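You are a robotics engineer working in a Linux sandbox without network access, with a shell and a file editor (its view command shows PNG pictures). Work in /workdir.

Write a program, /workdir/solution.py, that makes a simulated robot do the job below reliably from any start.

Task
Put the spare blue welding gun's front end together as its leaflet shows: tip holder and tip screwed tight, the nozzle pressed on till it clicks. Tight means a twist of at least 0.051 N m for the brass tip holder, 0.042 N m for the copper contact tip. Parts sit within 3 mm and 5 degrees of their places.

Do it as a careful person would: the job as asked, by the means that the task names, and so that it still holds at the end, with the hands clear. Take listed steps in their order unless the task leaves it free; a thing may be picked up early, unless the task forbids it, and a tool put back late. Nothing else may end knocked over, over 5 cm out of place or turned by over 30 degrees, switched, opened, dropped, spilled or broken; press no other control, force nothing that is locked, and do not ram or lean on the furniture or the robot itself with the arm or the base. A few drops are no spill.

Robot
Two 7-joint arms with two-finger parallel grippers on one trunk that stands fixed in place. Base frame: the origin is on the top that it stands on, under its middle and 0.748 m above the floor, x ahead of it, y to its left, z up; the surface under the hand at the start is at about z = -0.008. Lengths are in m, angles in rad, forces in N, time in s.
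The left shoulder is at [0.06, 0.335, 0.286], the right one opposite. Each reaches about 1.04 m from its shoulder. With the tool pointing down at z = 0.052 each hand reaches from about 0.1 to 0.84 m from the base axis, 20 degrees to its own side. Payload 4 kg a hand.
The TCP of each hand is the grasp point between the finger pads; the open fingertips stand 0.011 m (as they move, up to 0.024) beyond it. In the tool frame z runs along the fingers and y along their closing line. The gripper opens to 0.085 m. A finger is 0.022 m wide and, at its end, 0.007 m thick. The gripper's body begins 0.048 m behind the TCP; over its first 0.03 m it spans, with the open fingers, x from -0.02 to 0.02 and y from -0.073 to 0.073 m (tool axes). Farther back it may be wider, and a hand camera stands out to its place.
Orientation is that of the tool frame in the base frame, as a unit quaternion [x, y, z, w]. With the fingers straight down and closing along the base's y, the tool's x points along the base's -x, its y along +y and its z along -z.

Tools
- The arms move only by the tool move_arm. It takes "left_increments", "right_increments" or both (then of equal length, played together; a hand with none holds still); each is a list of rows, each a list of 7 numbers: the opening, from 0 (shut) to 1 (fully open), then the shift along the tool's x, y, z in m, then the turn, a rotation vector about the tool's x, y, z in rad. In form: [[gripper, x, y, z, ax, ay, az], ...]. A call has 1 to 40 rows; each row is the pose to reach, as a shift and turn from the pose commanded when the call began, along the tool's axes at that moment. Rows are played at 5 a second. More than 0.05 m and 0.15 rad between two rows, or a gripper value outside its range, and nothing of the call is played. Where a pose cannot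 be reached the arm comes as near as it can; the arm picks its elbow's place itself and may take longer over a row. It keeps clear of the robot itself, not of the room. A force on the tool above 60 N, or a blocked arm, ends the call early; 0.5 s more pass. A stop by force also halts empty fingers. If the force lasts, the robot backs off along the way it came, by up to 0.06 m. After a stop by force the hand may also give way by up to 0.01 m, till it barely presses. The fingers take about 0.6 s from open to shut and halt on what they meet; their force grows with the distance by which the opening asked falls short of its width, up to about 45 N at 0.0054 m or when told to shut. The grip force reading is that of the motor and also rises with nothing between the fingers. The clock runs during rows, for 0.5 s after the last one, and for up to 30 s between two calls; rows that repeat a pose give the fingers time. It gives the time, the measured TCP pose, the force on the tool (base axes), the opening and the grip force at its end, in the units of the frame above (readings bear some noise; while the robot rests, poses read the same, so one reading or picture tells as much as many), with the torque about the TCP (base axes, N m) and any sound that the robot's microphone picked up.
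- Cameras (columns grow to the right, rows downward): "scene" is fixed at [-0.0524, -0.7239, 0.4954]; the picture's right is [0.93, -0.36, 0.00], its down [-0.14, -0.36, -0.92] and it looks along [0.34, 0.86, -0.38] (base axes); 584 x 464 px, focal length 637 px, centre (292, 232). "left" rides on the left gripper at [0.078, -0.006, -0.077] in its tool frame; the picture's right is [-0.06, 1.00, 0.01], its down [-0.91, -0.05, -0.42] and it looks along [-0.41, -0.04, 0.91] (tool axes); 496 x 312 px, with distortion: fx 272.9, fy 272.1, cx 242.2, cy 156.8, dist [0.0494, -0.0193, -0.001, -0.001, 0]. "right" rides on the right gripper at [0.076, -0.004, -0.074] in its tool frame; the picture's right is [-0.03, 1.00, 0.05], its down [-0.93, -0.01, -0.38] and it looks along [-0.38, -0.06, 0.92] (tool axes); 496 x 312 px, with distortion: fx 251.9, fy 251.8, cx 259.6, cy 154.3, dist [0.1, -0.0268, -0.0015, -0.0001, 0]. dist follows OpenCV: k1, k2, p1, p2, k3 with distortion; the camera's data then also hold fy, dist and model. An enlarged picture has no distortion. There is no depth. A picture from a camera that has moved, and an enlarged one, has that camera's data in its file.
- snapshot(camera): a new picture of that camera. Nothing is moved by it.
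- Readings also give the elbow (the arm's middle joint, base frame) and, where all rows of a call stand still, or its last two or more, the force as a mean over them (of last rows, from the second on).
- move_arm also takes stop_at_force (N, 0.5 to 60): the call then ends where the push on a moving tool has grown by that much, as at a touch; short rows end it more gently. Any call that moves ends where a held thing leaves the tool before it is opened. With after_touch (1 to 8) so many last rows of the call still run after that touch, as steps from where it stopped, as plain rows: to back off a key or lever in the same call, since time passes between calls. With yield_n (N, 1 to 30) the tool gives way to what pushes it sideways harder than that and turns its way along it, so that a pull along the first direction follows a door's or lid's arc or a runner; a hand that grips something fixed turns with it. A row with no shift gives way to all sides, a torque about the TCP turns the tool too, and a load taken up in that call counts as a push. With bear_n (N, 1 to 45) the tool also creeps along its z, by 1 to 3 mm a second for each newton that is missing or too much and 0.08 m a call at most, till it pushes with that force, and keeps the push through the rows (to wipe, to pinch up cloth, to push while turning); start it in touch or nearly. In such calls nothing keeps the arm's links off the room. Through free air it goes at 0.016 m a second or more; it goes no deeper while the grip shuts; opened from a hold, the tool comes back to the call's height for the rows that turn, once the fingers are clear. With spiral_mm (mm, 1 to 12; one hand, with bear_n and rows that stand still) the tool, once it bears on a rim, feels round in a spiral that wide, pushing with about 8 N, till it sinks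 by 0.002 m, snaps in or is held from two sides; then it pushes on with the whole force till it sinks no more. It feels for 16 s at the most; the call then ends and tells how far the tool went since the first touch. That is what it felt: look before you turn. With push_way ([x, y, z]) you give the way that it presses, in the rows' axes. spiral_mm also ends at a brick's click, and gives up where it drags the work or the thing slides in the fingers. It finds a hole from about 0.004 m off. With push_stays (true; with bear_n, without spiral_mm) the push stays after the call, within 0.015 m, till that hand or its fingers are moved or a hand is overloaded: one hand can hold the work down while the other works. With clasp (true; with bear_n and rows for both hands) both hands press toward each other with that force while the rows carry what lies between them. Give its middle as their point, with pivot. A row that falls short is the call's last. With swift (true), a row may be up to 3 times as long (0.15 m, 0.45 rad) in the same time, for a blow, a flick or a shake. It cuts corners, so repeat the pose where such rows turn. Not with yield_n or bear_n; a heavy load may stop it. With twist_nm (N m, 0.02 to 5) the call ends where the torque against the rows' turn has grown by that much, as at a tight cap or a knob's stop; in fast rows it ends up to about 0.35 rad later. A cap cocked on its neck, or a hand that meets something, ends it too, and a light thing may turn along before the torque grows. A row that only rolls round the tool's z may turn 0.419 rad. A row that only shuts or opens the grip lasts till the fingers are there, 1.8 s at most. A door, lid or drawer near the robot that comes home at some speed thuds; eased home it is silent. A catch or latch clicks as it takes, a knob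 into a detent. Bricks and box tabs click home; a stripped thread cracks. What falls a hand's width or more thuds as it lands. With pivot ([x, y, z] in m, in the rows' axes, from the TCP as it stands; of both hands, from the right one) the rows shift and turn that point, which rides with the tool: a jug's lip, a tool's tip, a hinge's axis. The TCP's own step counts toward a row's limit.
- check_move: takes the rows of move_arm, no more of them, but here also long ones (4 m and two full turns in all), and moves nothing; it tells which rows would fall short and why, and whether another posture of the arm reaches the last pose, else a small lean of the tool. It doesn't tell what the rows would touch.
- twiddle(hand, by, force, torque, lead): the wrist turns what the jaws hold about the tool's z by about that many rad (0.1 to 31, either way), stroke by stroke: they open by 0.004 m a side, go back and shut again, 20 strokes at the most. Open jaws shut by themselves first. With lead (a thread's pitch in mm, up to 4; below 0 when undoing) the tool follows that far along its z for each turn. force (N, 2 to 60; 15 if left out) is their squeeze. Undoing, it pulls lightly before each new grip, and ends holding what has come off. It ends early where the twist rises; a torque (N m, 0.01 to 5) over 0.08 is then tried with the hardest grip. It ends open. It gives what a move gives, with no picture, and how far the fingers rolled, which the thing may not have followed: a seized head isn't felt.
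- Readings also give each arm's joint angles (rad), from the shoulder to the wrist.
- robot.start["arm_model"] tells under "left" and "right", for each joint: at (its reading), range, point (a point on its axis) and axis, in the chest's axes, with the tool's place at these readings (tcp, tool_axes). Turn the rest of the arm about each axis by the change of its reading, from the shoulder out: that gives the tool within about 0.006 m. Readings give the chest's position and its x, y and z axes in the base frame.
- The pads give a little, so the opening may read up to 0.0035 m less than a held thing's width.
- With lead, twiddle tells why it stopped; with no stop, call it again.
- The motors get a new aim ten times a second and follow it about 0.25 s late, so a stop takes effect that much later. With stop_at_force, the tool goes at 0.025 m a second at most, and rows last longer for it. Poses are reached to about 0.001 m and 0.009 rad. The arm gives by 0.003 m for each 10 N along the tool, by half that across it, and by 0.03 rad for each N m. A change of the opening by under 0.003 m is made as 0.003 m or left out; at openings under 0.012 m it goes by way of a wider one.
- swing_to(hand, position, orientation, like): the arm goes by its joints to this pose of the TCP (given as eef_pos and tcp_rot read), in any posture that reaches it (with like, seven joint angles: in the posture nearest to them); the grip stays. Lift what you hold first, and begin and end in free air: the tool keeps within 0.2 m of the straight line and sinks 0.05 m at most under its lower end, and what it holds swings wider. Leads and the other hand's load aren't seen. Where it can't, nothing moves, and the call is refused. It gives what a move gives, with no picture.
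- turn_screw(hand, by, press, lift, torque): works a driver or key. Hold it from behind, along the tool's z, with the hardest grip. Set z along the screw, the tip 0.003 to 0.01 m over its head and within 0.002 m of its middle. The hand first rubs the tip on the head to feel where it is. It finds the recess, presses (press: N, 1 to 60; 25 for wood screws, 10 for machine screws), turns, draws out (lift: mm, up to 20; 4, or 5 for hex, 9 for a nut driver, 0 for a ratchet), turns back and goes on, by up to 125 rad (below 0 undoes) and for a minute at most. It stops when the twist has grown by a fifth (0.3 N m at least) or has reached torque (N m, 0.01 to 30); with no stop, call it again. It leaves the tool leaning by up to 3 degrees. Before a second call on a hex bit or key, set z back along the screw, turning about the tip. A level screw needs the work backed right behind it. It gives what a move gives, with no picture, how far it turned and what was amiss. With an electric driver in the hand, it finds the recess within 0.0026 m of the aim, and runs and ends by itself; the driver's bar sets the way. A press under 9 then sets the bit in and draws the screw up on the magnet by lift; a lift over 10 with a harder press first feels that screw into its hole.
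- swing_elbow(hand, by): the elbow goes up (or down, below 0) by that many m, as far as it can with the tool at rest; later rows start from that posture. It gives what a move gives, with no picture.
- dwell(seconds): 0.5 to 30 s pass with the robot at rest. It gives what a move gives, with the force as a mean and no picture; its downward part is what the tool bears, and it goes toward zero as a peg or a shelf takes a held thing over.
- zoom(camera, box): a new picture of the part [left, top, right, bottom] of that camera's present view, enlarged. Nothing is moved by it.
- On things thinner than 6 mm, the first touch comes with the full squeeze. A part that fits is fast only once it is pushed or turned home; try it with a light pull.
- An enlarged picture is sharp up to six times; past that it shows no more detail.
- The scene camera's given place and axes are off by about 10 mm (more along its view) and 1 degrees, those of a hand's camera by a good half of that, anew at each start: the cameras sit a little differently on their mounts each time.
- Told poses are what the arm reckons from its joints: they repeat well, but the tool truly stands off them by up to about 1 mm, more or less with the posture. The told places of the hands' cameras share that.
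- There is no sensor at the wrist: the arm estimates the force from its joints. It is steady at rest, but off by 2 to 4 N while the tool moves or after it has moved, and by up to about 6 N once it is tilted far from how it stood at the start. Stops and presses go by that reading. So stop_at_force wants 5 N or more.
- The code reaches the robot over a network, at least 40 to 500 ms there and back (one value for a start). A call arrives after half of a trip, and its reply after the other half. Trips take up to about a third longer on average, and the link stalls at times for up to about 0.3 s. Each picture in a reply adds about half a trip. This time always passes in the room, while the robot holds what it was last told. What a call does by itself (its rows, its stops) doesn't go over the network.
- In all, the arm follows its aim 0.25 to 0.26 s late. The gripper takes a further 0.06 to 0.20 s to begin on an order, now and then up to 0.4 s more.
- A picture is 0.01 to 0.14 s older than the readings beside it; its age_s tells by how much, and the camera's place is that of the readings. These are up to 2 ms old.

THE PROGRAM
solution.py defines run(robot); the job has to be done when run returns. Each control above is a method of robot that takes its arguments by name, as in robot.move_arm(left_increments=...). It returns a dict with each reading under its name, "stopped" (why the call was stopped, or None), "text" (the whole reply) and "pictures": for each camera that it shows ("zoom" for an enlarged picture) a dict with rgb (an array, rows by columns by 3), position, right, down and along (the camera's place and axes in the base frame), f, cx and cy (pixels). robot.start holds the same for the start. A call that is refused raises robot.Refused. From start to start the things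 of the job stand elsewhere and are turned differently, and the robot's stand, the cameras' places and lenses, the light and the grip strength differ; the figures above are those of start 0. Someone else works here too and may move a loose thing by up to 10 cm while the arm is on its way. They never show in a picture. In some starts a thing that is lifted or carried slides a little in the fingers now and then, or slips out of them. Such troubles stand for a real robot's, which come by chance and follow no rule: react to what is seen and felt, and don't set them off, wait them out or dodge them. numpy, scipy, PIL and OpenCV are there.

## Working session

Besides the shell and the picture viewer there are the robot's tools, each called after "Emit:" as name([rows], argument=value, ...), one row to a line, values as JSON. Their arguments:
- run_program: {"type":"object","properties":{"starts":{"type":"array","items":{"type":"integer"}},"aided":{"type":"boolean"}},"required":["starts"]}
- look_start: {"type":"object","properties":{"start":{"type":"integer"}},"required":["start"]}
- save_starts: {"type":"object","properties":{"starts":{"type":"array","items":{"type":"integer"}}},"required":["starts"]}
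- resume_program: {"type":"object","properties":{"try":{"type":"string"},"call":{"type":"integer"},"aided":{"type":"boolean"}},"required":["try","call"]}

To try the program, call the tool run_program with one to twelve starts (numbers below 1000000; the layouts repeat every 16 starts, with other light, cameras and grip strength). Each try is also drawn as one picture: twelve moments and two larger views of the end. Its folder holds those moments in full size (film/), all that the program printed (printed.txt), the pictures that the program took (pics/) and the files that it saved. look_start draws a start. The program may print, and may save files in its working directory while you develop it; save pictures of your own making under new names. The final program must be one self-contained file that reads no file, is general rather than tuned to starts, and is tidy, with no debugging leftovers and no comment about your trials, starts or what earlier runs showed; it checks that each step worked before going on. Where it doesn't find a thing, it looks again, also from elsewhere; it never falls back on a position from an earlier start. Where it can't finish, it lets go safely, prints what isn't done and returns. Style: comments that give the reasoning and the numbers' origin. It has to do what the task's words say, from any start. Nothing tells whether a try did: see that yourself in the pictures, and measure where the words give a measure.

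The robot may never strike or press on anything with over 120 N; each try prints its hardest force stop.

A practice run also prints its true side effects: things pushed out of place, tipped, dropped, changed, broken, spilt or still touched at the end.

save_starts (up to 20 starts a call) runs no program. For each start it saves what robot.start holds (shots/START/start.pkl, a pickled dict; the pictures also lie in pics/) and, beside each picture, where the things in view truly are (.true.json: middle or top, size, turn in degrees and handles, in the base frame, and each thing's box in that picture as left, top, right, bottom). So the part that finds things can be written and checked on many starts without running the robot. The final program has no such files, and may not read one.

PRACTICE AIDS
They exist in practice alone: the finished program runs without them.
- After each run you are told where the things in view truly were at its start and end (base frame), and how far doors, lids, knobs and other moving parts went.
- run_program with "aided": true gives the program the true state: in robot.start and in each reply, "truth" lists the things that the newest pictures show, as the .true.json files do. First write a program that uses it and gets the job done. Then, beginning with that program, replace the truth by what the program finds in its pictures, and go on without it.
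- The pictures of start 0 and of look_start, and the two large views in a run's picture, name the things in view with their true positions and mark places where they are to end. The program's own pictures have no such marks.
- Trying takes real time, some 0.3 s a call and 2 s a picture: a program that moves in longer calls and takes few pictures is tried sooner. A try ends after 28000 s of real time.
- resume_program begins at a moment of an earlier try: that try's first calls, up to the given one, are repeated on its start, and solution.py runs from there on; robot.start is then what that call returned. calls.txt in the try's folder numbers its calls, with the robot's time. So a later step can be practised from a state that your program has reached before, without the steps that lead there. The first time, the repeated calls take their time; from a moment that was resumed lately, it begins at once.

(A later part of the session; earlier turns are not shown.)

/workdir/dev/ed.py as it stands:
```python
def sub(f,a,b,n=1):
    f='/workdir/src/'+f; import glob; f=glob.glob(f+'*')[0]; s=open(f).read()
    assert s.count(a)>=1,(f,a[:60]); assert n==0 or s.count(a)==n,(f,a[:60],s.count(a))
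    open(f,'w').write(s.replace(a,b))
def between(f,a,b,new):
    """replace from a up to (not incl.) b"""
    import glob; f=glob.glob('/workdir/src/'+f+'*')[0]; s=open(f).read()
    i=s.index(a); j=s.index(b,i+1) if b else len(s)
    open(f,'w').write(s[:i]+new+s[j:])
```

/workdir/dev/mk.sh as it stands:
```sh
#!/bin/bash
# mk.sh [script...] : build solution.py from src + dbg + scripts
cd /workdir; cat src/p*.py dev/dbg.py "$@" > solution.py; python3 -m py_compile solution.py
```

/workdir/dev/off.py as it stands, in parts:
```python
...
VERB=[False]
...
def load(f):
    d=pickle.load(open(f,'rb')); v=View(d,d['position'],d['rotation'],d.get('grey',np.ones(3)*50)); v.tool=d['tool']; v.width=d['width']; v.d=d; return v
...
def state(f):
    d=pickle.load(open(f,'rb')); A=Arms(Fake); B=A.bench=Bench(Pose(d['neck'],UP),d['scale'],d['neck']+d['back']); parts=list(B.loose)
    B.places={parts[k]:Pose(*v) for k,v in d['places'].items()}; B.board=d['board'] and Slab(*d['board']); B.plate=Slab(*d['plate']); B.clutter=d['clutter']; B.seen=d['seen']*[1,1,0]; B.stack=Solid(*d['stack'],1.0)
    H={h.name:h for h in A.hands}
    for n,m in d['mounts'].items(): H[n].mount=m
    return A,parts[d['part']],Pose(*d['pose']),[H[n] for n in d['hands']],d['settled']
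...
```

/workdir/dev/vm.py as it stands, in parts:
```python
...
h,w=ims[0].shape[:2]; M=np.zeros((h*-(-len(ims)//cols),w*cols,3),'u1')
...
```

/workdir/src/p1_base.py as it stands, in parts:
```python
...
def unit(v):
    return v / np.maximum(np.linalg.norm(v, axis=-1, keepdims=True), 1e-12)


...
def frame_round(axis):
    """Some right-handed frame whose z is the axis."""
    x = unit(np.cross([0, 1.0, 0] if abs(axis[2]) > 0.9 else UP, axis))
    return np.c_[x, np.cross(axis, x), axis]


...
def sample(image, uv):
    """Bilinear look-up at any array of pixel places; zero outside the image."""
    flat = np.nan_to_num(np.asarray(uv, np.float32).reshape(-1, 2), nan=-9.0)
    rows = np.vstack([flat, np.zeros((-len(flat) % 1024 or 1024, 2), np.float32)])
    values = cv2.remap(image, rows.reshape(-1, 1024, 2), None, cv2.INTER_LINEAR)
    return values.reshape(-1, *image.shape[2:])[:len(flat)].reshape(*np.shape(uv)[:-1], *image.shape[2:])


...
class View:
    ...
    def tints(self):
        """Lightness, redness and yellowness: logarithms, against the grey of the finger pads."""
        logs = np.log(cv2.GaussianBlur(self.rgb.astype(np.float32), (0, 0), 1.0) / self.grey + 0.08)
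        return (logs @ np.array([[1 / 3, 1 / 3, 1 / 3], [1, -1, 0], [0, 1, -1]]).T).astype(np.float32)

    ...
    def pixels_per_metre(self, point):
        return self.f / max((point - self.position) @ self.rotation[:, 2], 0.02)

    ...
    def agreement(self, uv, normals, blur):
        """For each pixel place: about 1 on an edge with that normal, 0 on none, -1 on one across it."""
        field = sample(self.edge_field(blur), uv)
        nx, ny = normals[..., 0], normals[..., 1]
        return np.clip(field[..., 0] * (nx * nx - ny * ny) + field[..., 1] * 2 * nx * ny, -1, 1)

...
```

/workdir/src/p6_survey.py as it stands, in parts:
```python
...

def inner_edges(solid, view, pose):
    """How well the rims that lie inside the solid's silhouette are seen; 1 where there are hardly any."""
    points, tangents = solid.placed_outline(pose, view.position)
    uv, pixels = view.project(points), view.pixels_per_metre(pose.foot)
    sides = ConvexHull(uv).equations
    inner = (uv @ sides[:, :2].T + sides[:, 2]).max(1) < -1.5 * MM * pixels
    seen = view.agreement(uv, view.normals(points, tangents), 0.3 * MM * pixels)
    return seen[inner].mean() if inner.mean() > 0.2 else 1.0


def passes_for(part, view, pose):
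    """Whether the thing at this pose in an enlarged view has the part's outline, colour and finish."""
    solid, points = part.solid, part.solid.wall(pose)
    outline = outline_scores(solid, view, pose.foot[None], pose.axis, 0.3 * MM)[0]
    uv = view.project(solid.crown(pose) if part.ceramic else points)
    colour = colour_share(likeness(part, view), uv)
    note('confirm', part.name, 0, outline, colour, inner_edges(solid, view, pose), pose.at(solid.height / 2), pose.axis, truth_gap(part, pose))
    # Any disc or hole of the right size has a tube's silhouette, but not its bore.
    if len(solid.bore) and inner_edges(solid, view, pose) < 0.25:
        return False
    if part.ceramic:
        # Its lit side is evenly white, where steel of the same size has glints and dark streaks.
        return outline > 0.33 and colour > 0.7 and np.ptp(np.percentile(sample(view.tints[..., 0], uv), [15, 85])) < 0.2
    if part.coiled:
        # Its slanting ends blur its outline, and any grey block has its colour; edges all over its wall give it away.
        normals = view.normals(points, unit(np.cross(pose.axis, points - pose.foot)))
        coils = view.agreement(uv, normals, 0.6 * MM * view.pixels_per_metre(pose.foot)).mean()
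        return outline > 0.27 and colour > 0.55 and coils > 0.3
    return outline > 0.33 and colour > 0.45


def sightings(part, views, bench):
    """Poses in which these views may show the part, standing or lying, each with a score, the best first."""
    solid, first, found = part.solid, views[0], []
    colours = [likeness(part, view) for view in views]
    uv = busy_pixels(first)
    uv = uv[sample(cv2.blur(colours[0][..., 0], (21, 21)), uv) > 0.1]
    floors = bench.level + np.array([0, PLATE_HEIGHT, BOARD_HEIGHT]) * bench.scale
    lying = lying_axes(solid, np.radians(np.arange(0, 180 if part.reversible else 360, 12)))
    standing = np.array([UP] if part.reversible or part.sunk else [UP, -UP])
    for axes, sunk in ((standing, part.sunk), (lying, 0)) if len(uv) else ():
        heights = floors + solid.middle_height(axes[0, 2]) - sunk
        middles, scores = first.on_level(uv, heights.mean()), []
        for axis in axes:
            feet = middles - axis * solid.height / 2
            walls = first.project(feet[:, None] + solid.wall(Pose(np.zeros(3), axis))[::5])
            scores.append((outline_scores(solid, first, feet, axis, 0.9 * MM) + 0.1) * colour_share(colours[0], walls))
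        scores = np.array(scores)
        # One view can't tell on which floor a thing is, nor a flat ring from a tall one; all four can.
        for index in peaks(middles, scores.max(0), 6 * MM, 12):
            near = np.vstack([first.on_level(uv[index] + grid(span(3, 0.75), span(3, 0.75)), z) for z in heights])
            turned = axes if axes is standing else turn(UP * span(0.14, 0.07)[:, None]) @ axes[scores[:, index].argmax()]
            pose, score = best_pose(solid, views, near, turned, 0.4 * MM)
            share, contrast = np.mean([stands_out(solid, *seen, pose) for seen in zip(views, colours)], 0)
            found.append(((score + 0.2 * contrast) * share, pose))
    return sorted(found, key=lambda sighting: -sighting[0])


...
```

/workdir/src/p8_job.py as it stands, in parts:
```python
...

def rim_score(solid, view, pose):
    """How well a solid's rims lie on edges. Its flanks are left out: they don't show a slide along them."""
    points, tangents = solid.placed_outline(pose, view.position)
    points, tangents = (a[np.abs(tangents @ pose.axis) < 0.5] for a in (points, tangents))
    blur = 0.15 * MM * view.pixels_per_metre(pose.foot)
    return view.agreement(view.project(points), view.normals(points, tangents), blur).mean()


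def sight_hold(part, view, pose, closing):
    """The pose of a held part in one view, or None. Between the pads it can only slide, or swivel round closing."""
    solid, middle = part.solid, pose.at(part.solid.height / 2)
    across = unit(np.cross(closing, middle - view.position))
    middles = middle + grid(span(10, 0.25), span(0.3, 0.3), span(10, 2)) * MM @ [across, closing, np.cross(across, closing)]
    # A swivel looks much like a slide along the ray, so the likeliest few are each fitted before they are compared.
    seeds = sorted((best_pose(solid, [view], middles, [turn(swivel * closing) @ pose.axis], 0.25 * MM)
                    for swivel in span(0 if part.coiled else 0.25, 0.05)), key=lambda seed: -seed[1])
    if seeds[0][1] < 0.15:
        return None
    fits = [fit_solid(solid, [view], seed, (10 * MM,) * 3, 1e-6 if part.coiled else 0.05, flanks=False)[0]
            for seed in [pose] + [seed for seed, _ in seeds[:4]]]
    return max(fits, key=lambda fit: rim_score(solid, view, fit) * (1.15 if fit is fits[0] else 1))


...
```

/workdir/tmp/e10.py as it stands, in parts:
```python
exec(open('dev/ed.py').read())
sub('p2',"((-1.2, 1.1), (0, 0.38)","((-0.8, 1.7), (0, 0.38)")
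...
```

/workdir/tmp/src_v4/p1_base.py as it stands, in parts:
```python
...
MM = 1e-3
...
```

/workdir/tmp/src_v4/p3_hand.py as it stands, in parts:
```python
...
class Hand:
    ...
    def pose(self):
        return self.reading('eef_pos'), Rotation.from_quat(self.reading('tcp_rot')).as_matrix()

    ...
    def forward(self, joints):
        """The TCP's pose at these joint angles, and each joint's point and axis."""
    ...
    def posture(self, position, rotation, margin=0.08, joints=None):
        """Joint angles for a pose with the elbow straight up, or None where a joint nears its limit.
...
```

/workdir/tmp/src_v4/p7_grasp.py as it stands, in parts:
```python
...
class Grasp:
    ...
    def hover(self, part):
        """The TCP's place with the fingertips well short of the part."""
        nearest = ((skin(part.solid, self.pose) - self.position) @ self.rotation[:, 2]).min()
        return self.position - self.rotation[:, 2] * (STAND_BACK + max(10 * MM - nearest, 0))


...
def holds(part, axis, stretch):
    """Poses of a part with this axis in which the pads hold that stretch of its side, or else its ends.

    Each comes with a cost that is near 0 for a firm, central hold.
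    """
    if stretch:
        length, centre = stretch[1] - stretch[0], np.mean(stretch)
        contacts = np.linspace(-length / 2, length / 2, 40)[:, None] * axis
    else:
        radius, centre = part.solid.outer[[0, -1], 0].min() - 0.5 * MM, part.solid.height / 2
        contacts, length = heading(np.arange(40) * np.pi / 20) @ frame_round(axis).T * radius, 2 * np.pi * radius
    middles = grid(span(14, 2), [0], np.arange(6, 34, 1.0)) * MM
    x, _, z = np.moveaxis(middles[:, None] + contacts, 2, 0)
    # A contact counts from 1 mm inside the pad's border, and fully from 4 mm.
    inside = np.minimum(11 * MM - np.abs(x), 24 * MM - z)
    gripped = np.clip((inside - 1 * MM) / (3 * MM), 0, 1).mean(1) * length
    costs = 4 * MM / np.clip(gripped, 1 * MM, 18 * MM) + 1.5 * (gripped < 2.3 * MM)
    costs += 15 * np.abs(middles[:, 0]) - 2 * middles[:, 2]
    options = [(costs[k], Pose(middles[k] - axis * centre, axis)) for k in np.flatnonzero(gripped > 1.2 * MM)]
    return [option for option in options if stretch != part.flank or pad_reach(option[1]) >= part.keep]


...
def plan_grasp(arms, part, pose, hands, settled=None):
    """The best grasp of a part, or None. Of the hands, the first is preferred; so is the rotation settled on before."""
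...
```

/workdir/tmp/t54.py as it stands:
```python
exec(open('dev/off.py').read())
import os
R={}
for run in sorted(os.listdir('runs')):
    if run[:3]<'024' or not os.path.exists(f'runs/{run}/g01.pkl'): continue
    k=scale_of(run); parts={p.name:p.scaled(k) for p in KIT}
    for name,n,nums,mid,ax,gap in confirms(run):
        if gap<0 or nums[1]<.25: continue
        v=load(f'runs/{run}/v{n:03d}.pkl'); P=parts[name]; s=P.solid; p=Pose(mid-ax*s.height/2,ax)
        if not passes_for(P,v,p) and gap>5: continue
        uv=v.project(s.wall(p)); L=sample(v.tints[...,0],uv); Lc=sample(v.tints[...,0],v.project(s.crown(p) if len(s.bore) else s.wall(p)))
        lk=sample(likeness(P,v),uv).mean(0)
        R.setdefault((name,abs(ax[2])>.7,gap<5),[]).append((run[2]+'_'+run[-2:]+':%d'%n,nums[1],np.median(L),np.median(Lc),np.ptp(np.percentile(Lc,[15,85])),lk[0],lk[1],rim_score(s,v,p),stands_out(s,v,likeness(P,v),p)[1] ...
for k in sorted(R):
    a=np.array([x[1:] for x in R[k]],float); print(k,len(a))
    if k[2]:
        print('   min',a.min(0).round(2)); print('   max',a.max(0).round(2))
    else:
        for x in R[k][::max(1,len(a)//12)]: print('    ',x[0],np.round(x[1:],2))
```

```bash
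cd /workdir && python3 - <<'EOF'
exec(open('dev/ed.py').read())
between('p6','    # Any disc or hole of the right size','def sightings','''    # Any disc or slot of the right size has a tube's silhouette, but not its rims and its bore.
    if len(solid.bore) and min(inner_edges(solid, view, pose), rim_score(solid, view, pose)) < 0.23:
        return False
    lightness = sample(view.tints[..., 0], uv)
    if part.ceramic:
        # Its lit side is evenly white, where steel of the same size has glints and dark streaks.
        return outline > 0.33 and colour > 0.7 and np.ptp(np.percentile(lightness, [15, 85])) < 0.2
    if part.coiled:
        # Its slanting ends blur its outline, and any grey block has its colour; edges all over its wall give it away.
        normals = view.normals(points, unit(np.cross(pose.axis, points - pose.foot)))
        coils = view.agreement(uv, normals, 0.6 * MM * view.pixels_per_metre(pose.foot)).mean()
        return outline > 0.3 and colour > 0.55 and coils > 0.3 and np.median(lightness) < part.colour[0][1]
    return outline > 0.33 and colour > 0.45


''')
s=open('src/p8_job.py').read()
i=s.index('def rim_score'); j=s.index('def sight_hold'); rs=s[i:j]
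open('src/p8_job.py','w').write(s[:i]+s[j:])
sub('p6','def inner_edges',rs+'def inner_edges')
EOF
python3 -W ignore tmp/t54.py | grep -v "^   m" | cut -c1-110; dev/mk.sh
```

```text
('contact tip', np.False_, np.True_) 8
('contact tip', np.True_, np.True_) 108
('diffuser', np.False_, np.False_) 1
     4_49:27 [0.75 1.23 1.37 0.01 0.97 1.   0.59 0.96 5.26]
('diffuser', np.False_, np.True_) 8
('diffuser', np.True_, np.False_) 9
     4_58:27 [0.69 1.18 1.17 0.1  1.   1.   0.53 0.95 5.9 ]
     4_62:64 [0.74 1.01 1.02 0.09 1.   1.   0.64 0.88 5.19]
     5_59:31 [0.71 0.78 1.3  0.05 0.63 1.   0.7  0.5  5.  ]
     5_59:180 [0.66 0.45 1.28 0.05 0.48 1.   0.68 0.32 7.16]
     5_59:231 [0.65 0.29 1.15 0.05 0.39 1.   0.7  0.32 5.76]
     5_59:305 [0.69 0.68 1.26 0.04 0.58 1.   0.72 0.45 6.12]
     5_59:341 [0.65 0.44 1.21 0.06 0.47 1.   0.69 0.4  6.93]
     6_48:221 [0.76 0.78 0.98 0.04 0.68 1.   0.7  0.68 5.  ]
     8_78:33 [0.7  1.27 1.25 0.08 1.   1.   0.65 0.99 5.73]
('diffuser', np.True_, np.True_) 76
('heat shield', np.False_, np.True_) 3
('heat shield', np.True_, np.True_) 39
('insulator', np.False_, np.False_) 1
     5_53:207 [0.43 0.39 0.38 0.81 0.67 1.   0.48 0.43 5.45]
('insulator', np.False_, np.True_) 7
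('insulator', np.True_, np.False_) 2
     5_53:212 [0.78 0.19 0.43 0.02 0.98 1.   0.71 0.98 7.15]
     5_53:244 [0.74 0.02 0.46 0.02 0.98 1.   0.71 0.98 6.2 ]
('insulator', np.True_, np.True_) 57
('nozzle', np.True_, np.True_) 112
('spring', np.False_, np.True_) 2
('spring', np.True_, np.False_) 6
     5_53:214 [0.45 0.15 0.4  1.03 0.93 1.   0.42 0.14 7.04]
     5_53:363 [0.5  0.13 0.41 1.14 0.91 0.98 0.47 0.16 5.75]
     5_59:361 [0.44 0.41 0.46 0.48 0.93 0.94 0.42 0.27 8.66]
     7_53:217 [0.49 0.32 0.56 0.99 0.88 0.97 0.51 0.05 5.45]
     8_65:34 [0.53 0.43 0.67 0.84 0.89 0.94 0.51 0.07 5.59]
     8_72:38 [0.47 0.44 0.64 0.38 0.95 1.   0.43 0.   7.01]
('spring', np.True_, np.True_) 69
('tip holder', np.False_, np.False_) 3
     5_52:169 [  0.35  -0.69  -0.87   0.45   0.88   1.     0.29   0.2  295.11]
     5_52:226 [  0.39  -0.55  -0.71   0.21   0.9    1.     0.39   0.35 293.56]
     5_52:320 [  0.39  -0.71  -0.83   0.25   0.83   1.     0.3    0.42 293.  ]
('tip holder', np.False_, np.True_) 60
('tip holder', np.True_, np.False_) 1
     8_69:163 [  0.46  -0.41  -0.4    0.04   0.73   1.     0.44   0.73 441.02]
('tip holder', np.True_, np.True_) 45
```

```bash
cd /workdir && cat tmp/t53.py; python3 -W ignore tmp/t53.py 5_52:169 5_52:226 5_52:320 8_69:163
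```

```text
exec(open('dev/off.py').read())
ims=[]
for a in sys.argv[1:]:
    r,n=a.split(':'); n=int(n); run=f'02{r[0]}_start{r[2:]}' if r[1]=='_' else r
    name,_,nums,mid,ax,gap=next(c for c in confirms(run) if c[1]==n); s=[p for p in KIT if p.name==name][0].scaled(scale_of(run)).solid
    v=load(f'runs/{run}/v{n:03d}.pkl'); im=overlay(v,s.placed_outline(Pose(mid-ax*s.height/2,ax),v.position)[0][::3],sc=.7)[:,50:300].copy(); cv2.putText(im,a,(2,12),0,.45,(255,255,0)); ims.append(im)
mosaic(ims,6)
```

View /workdir/tmp/a.png

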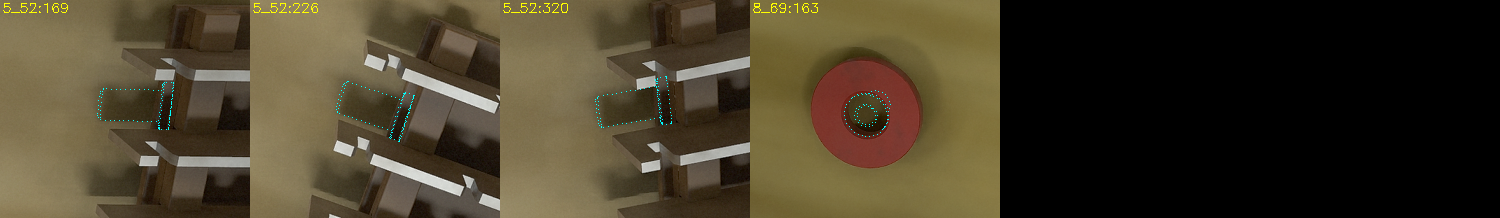

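```bash
cd /workdir && grep -n -B14 -A3 "in the way of the fingers" runs/028_start76/log.txt | grep -v zoom | cut -c1-230; echo; grep -n "TROUBLE" runs/028_start71/log.txt; grep -n "grasp tip holder" runs/028_start71/log.txt | cut -c1-200
```

```text
418-331 720.9 move_ r views_round<measure_part  [238.7, -100.1, 107.7] F [-1.8, 1.7, 0.6] w 28.1  
420-333 723.3 move_ r views_round<measure_part  [211.7, -84.5, 113.3] F [-0.8, -0.5, -0.3] w 28.1  
422-335 725.7 move_ r views_round<measure_part  [232.9, -49.9, 103.1] F [-1.4, 0.3, 1.8] w 28.1  
424-  # measure tip holder 0.5785 [-1.4  0.4  0.3] [0. 0. 1.] gap [-0.2  0.1 -0.8] tilt 0
425-  # pegs 0.3395 [ 0.  -0.4  0. ]
426-  # fitted gap [-0.7  0.2 -0.1] tilt 0
427-  # grasp tip holder right cost 0.535 room 1.0 w 0.0138 0.0285 az 2.7 lean -0.1396 mid [-3.7368  0.     20.873 ] True
428-  # plan 14 True 1.1105
429-337 729.4 move_ r pick_up<fit  [230.8, -51.0, 104.0] F [-1.7, 0.2, 0.9] w 28.1  
430-338 732.6 move_ r pick_up<fit {'stop_at_force': 10.0} [236.0, -52.5, 59.0] F [-3.1, 0.2, 2.5] w 28.1 stopped in row 12 (right hand): the force on the tool changed by as much as 
431-339 734.3 move_ r pick_up<fit  [230.0, -50.8, 104.5] F [-0.5, 0.7, -1.3] w 28.1  
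432:  # TROUBLE tip holder something is in the way of the fingers
433-340 739.2 swing r travel<look_down  [279.5, -37.9, 220.5] F [-0.9, 1.3, 0.1] w 28.1  
434-341 743.9 swing r travel<look_down  [280.8, -55.8, 360.4] F [-1.2, 2.0, -1.4] w 28.1  
435-342 746.0 move_ r look_down<scan  [280.8, -55.8, 360.1] F [-1.1, 1.9, -1.5] w 85.1  

225:  # TROUBLE spring the fingers did not close on it
316:  # TROUBLE tip holder it slipped out of the fingers
366:  # TROUBLE tip holder the fingers did not close on it
295:  # grasp tip holder left cost 0.3447 room 1.0 w 0.0134 0.0279 az -2.618 lean 0.0 mid [-2.     -0.     16.8324] True
308:  # grasp tip holder left cost 0.3433 room 1.0 w 0.0134 0.0279 az -2.7214 lean 0.0 mid [-0.      0.     18.8324] True
345:  # grasp tip holder left cost 3.7445 room 0.8852 w 0.0293 0.0397 az -0.0347 lean 0.0 mid [ 4. -0. 24.] False
359:  # grasp tip holder left cost 3.8305 room 0.8666 w 0.0293 0.0394 az -0.0311 lean 0.0 mid [ 4.  0. 25.] False
386:  # grasp tip holder left cost 3.6513 room 0.8821 w 0.0134 0.0279 az -1.5805 lean 0.1396 mid [11.8323  0.     20.017 ] False
401:  # grasp tip holder left cost 3.8006 room 0.6651 w 0.0134 0.0279 az -1.5957 lean 0.1396 mid [ 9.8318  0.     20.0479] False
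407:  # grasp tip holder right cost 2.5416 room 0.6776 w 0.0134 0.0348 az -0.9383 lean 0.4887 mid [ 3.6613 -0.4702 23.6136] True
415:  # grasp tip holder right cost 2.5416 room 0.6776 w 0.0134 0.0348 az -0.9383 lean 0.4887 mid [ 3.6613 -0.4702 23.6136] True
435:  # grasp tip holder right cost 2.3726 room 0.6875 w 0.0134 0.0348 az -0.9406 lean 0.4887 mid [ 3.6599 -0.4704 23.6172] True
```

```bash
cd /workdir && sed -n 436,500p runs/028_start76/log.txt | grep -v "zoom\|look_down\|views_round\|confirm" | cut -c1-200 | head -24; grep -n "^338" -A3 runs/028_start76/calls.txt | cut -c1-600; echo; sed -n 205,226p runs/028_start71/log.txt | grep -v "zoom\|views_round" | cut -c1-200
```

```text
  # pegs 0.993 [ 1.6 -0.8  0. ]
  # grasp tip holder left cost 0.9804 room 0.9659 w 0.0138 0.0285 az -2.618 lean -0.4887 mid [ 0.8879 -0.     26.67  ] True
  # plan 15 True 12.1335
354 780.7 swing r travel<withdraw  [377.1, -238.1, 381.7] F [-1.6, 2.2, 0.8] w 85.1  
355 783.6 swing r travel<withdraw  [387.2, -474.4, 401.6] F [-0.4, 2.4, 1.0] w 85.1  
356 786.4 swing r travel<withdraw  [229.5, -673.5, 420.3] F [-1.0, 1.8, 1.0] w 85.1  
357 788.8 move_ l travel<pick_up  [233.9, 674.2, 420.3] F [0.5, -0.5, -0.6] w 28.8  
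358 791.7 swing l travel<pick_up  [400.7, 531.3, 403.3] F [-0.8, 0.9, -1.2] w 28.8  
359 794.6 swing l travel<pick_up  [430.4, 314.5, 389.6] F [-0.3, -0.6, -1.0] w 28.8  
360 797.3 swing l travel<pick_up  [402.8, 86.8, 378.6] F [-0.5, -0.5, -2.2] w 28.8  
361 800.1 swing l travel<pick_up  [217.0, -76.7, 370.4] F [1.4, -0.8, -1.0] w 28.8  
362 803.6 move_ l travel<pick_up  [217.1, -75.9, 100.7] F [-0.3, -0.6, -1.3] w 28.8  
  # measure tip holder 0.5442 [-2.8  1.  -2.4] [0. 0. 1.] gap [ 0.8 -0.4  0.1] tilt 0
  # pegs 0.65 [-1.2 -0.8  0. ]
  # fitted gap [ 0.2 -0.7  0.5] tilt 0
  # grasp tip holder left cost 0.8582 room 0.9846 w 0.0138 0.0285 az -2.6339 lean -0.4887 mid [ 2.8879  0.     26.67  ] True
  # plan 16 True 3.015
369 816.0 move_ l pick_up<fit  [215.0, -73.8, 99.6] F [-0.6, -0.3, -1.6] w 28.8  
370 819.4 move_ l pick_up<fit {'stop_at_force': 10.0} [235.5, -62.8, 55.1] F [-0.4, -0.4, -1.7] w 28.8  
371 821.8 move_ l pick_up<fit  [235.6, -62.8, 55.2] F [-0.4, -0.6, -1.6] w 13.6  
372 823.8 move_ l pick_up<fit  [235.1, -63.3, 77.4] F [0.3, -0.7, -2.7] w 13.6  
373 825.9 move_ l travel<put_on_neck  [235.3, -62.0, 197.6] F [-0.5, -0.5, -3.0] w 13.6  
374 829.9 swing l travel<put_on_neck  [311.3, 33.8, 242.2] F [-1.3, -0.7, -1.6] w 14.0  
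  # neck 0.4548 0.5116 [ 0.2 -0.8  0.2] [ 0.1306 -0.9596  0.3607]
338:338 732.6 s move_arm
339-339 734.3 s move_arm
340-340 739.2 s swing_to
341-341 743.9 s swing_to

  # plan 5 True 0.9915
170 306.4 move_ l travel<pick_up  [250.8, 44.8, 219.7] F [2.3, 1.8, -0.5] w 26.5  
171 311.6 swing l travel<pick_up  [339.3, -34.4, 116.5] F [1.0, 0.8, -0.1] w 26.5  
172 313.0 move_ l travel<pick_up  [339.2, -34.4, 87.0] F [-0.7, 0.2, 1.9] w 26.5  
  # measure spring 0.5352 [ 1.2  0.6 -3.9] [0. 0. 1.] gap [-0.7 -0.1 -1. ] tilt 0
  # pegs 0.0394 [4. 8. 0.]
  # fitted gap [-0.7 -0.1 -0.9] tilt 0
  # grasp spring left cost 0.6639 room 0.9867 w 0.0182 0.0262 az 0.591 lean 0.0 mid [-4.  0. 20.] True
  # plan 6 True 0.5852
179 321.0 move_ l pick_up<fit  [341.0, -32.5, 85.1] F [1.5, -1.3, 0.1] w 26.5  
180 324.2 move_ l pick_up<fit {'stop_at_force': 10.0} [341.7, -32.6, 34.7] F [0.7, -0.3, -0.9] w 26.5  
181 326.3 move_ l pick_up<fit  [341.8, -32.7, 34.8] F [0.5, -0.4, -0.8] w 14.4  
182 328.3 move_ l pick_up<fit  [341.8, -32.7, 34.8] F [0.6, -0.5, -0.8] w 26.5  
183 329.7 move_ l pick_up<fit  [341.6, -32.5, 85.3] F [2.0, 0.1, -1.7] w 26.5  
  # TROUBLE spring the fingers did not close on it
184 331.9 swing l travel<look_down  [393.5, -56.9, 212.8] F [1.9, 0.7, -0.8] w 26.5  
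```

```bash
cd /workdir && sed -n 417,445p runs/028_start76/log.txt | grep zoom | cut -c1-100; sed -n 226,250p runs/028_start71/log.txt | grep "confirm spring" | cut -c1-200; cat dev/vm.py; cat tmp/t30.py
```

```text
332 zoom r views_round<measure_part v112
334 zoom r views_round<measure_part v113
336 zoom r views_round<measure_part v114
343 zoom r look_down<scan v115
345 zoom r look_down<scan v116
347 zoom r look_down<scan v117
349 zoom r look_down<scan v118
350 zoom r confirm<scan v119
  # confirm spring 0 0.5856 0.9246 [ 0.2779 -0.057   0.0194] [0. 0. 1.] gap [-0.1 -1.   3.4] tilt 0
# vm.py dir cols scale n n n : montage of saved views
import sys,pickle,cv2,numpy as np,glob
d,cols,sc=sys.argv[1],int(sys.argv[2]),float(sys.argv[3]); ns=[]
if not d.startswith('runs'): d=sorted(glob.glob('/workdir/runs/'+(d if '_' in d else '*_start'+d)))[-1]
for a in sys.argv[4:]:
    ns+=list(range(int(a.split('-')[0]),int(a.split('-')[-1])+1))
ims=[]
for n in ns:
    try: v=pickle.load(open(f'{d}/v{n:03d}.pkl','rb'))
    except FileNotFoundError: continue
    im=cv2.resize((255*(v['rgb']/255.)**0.7).astype('u1'),None,fx=sc,fy=sc,interpolation=cv2.INTER_CUBIC if sc>1 else cv2.INTER_AREA)
    cv2.putText(im,f"{n} {v['hand'][0]} {v['who']}",(3,12),0,0.4,(255,255,0),1); ims.append(im)
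h,w=ims[0].shape[:2]; M=np.zeros((h*-(-len(ims)//cols),w*cols,3),'u1')
for k,i in enumerate(ims): M[k//cols*h:k//cols*h+i.shape[0],k%cols*w:k%cols*w+i.shape[1]]=i[:h,:w]
cv2.imwrite('/workdir/tmp/a.png',M[...,::-1])
exec(open('dev/off.py').read())
def closemap(A,part,pose,hand,S=2200):
    B=A.bench; im=np.full((520,520,3),255,'u1'); c0=pose.at(part.solid.height/2)
    px=lambda p:(int(260-(p[1]-c0[1])*S),int(260-(p[0]-c0[0])*S))
    sp=A.space(hand,without=part); o=np.argsort(sp.points[:,2])
    for p,r in zip(sp.points[o],sp.radii[o]):
        c=cv2.applyColorMap(np.uint8([[np.clip((p[2]-B.level)/.15,0,1)**.5*255]]),cv2.COLORMAP_JET)[0,0,::-1].tolist()
        cv2.circle(im,px(p),max(int(r*S),1),c,1 if r>.005 else -1)
    for p in B.strays(): cv2.circle(im,px(p),4,(0,0,0),1)
    for p in skin(part.solid,pose): cv2.circle(im,px(p),1,(255,0,255),-1)
    return im
if __name__=='__main__':
  ims=[]
  for f in sys.argv[1:]:
    A,part,pose,H,_=state(f); ims.append(closemap(A,part,pose,H[0])); cv2.putText(ims[-1],f[5:]+part.name,(3,12),0,.45,(0,0,0),1)
  mosaic(ims,3)
```

```bash
cd /workdir && python3 dev/vm.py runs/028_start76 3 0.9 112-115 118 119; python3 -W ignore - <<'EOF'
exec(open('dev/off.py').read())
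A,part,pose,H,st=state('runs/028_start76/g14.pkl'); VERB[0]=True
g=plan_grasp(A,part,pose,H,st); h=g.hand
for p in (g.hover(part),g.position):
    j=h.posture(p,g.rotation); print(p,j,h.forward(j)[2][3:7].round(3).tolist())
print(h.limits.T)
d=pickle.load(open('runs/028_start76/v118.pkl','rb'))
for k,t in d['truth'].items():
    if '[' in k and np.linalg.norm(np.array(t['centre'][:2])-g.position[:2])<.2: print(k,t['centre'],t.get('size'))
EOF
```

```text
  # grasp tip holder right cost 0.5347 room 1.0 w 0.0138 0.0285 az 2.7 lean -0.1396 mid [-3.7368  0.     20.873 ] True
[ 0.2304 -0.0507  0.1045] [1.1508 0.3822 0.     2.1937 0.2554 0.5835 1.3346] [[0.129, -0.189, 0.676], [0.169, -0.084, 0.5], [0.191, -0.032, 0.411], [0.212, -0.042, 0.245]]
[ 0.2373 -0.054   0.0501] [1.1274 0.5271 0.     2.2444 0.3711 0.3941 1.2279] [[0.156, -0.141, 0.65], [0.182, -0.07, 0.455], [0.198, -0.036, 0.357], [0.219, -0.046, 0.191]]
[[-3.0543 -2.1991 -3.0543  0.0349 -3.0543 -2.042  -3.0543]
 [ 3.0543  2.1991  3.0543  2.5307  3.0543  2.042   3.0543]]
black heat shield[ 0.41 -0.02] [0.41, -0.015, 0.12] [0.029, 0.028, 0.015]
red insulator[ 0.18 -0.11] [0.181, -0.108, 0.073] [0.02, 0.019, 0.013]
nozzle spring[ 0.33 -0.1 ] [0.328, -0.098, 0.059] [0.019, 0.018, 0.015]
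white gas diffuser[0.28 0.01] [0.279, 0.012, 0.026] [0.021, 0.02, 0.022]
brass tip holder[ 0.24 -0.06] [0.244, -0.057, 0.03] [0.02, 0.019, 0.03]
copper contact tip[ 0.24 -0.1 ] [0.237, -0.095, 0.024] [0.011, 0.011, 0.033]
gas nozzle[ 0.28 -0.07] [0.279, -0.066, 0.058] [0.027, 0.027, 0.087]
black leg insert[ 0.4  -0.16] [0.398, -0.156, 0.01] [0.04, 0.04, 0.02]
gun parts board[ 0.24 -0.04] [0.244, -0.042, 0.016] [0.161, 0.161, 0.032]
black heat shield[0.27 0.05] [0.272, 0.049, 0.216] [0.029, 0.028, 0.015]
black heat shield[0.29 0.  ] [0.291, 0.003, 0.212] [0.029, 0.028, 0.015]
black heat shield[0.22 0.04] [0.222, 0.043, 0.212] [0.029, 0.028, 0.015]
black heat shield[0.28 0.06] [0.28, 0.063, 0.131] [0.029, 0.028, 0.015]
red insulator[0.28 0.07] [0.275, 0.07, 0.216] [0.02, 0.019, 0.013]
red insulator[0.22 0.06] [0.225, 0.063, 0.216] [0.02, 0.019, 0.013]
red insulator[0.28 0.12] [0.282, 0.12, 0.216] [0.02, 0.019, 0.013]
red insulator[0.28 0.06] [0.28, 0.064, 0.145] [0.02, 0.019, 0.013]
nozzle spring[0.27 0.07] [0.271, 0.073, 0.216] [0.019, 0.018, 0.015]
nozzle spring[0.22 0.07] [0.222, 0.066, 0.216] [0.019, 0.018, 0.015]
nozzle spring[0.28 0.12] [0.279, 0.122, 0.216] [0.019, 0.018, 0.015]
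nozzle spring[0.29 0.06] [0.286, 0.056, 0.181] [0.019, 0.018, 0.015]
nozzle spring[ 0.35 -0.04] [0.347, -0.04, 0.061] [0.019, 0.018, 0.015]
white gas diffuser[ 0.25 -0.03] [0.25, -0.026, 0.026] [0.021, 0.02, 0.022]
nozzle spring[ 0.32 -0.02] [0.316, -0.023, 0.115] [0.019, 0.018, 0.015]
nozzle spring[0.31 0.03] [0.313, 0.032, 0.194] [0.019, 0.018, 0.015]
nozzle spring[0.27 0.02] [0.273, 0.016, 0.218] [0.019, 0.018, 0.015]
nozzle spring[0.33 0.07] [0.329, 0.073, 0.218] [0.019, 0.018, 0.015]
nozzle spring[0.28 0.06] [0.28, 0.063, 0.159] [0.019, 0.018, 0.015]
```

View /workdir/tmp/a.png

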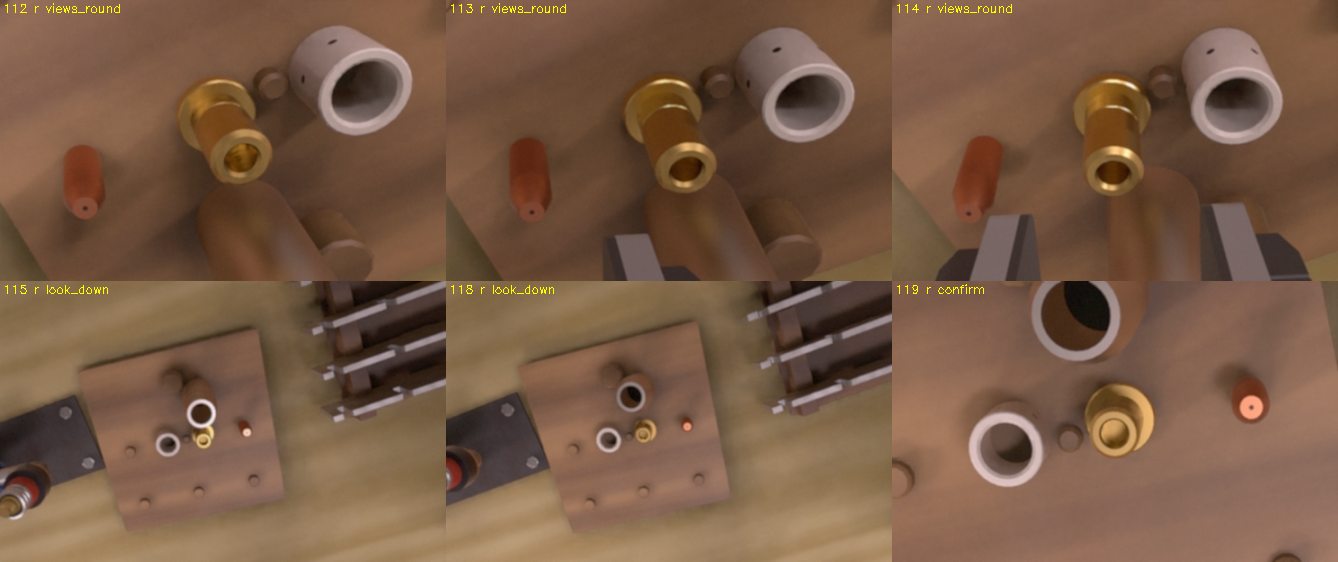

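```bash
cd /workdir && python3 - <<'EOF'
exec(open('dev/ed.py').read())
sub('p7',"frame_round(axis).T * radius, 2 * np.pi * radius","frame_round(axis).T * radius, 2 * radius")
EOF
dev/mk.sh; cp -r src tmp/src_v5
```

```text
(no output)
```

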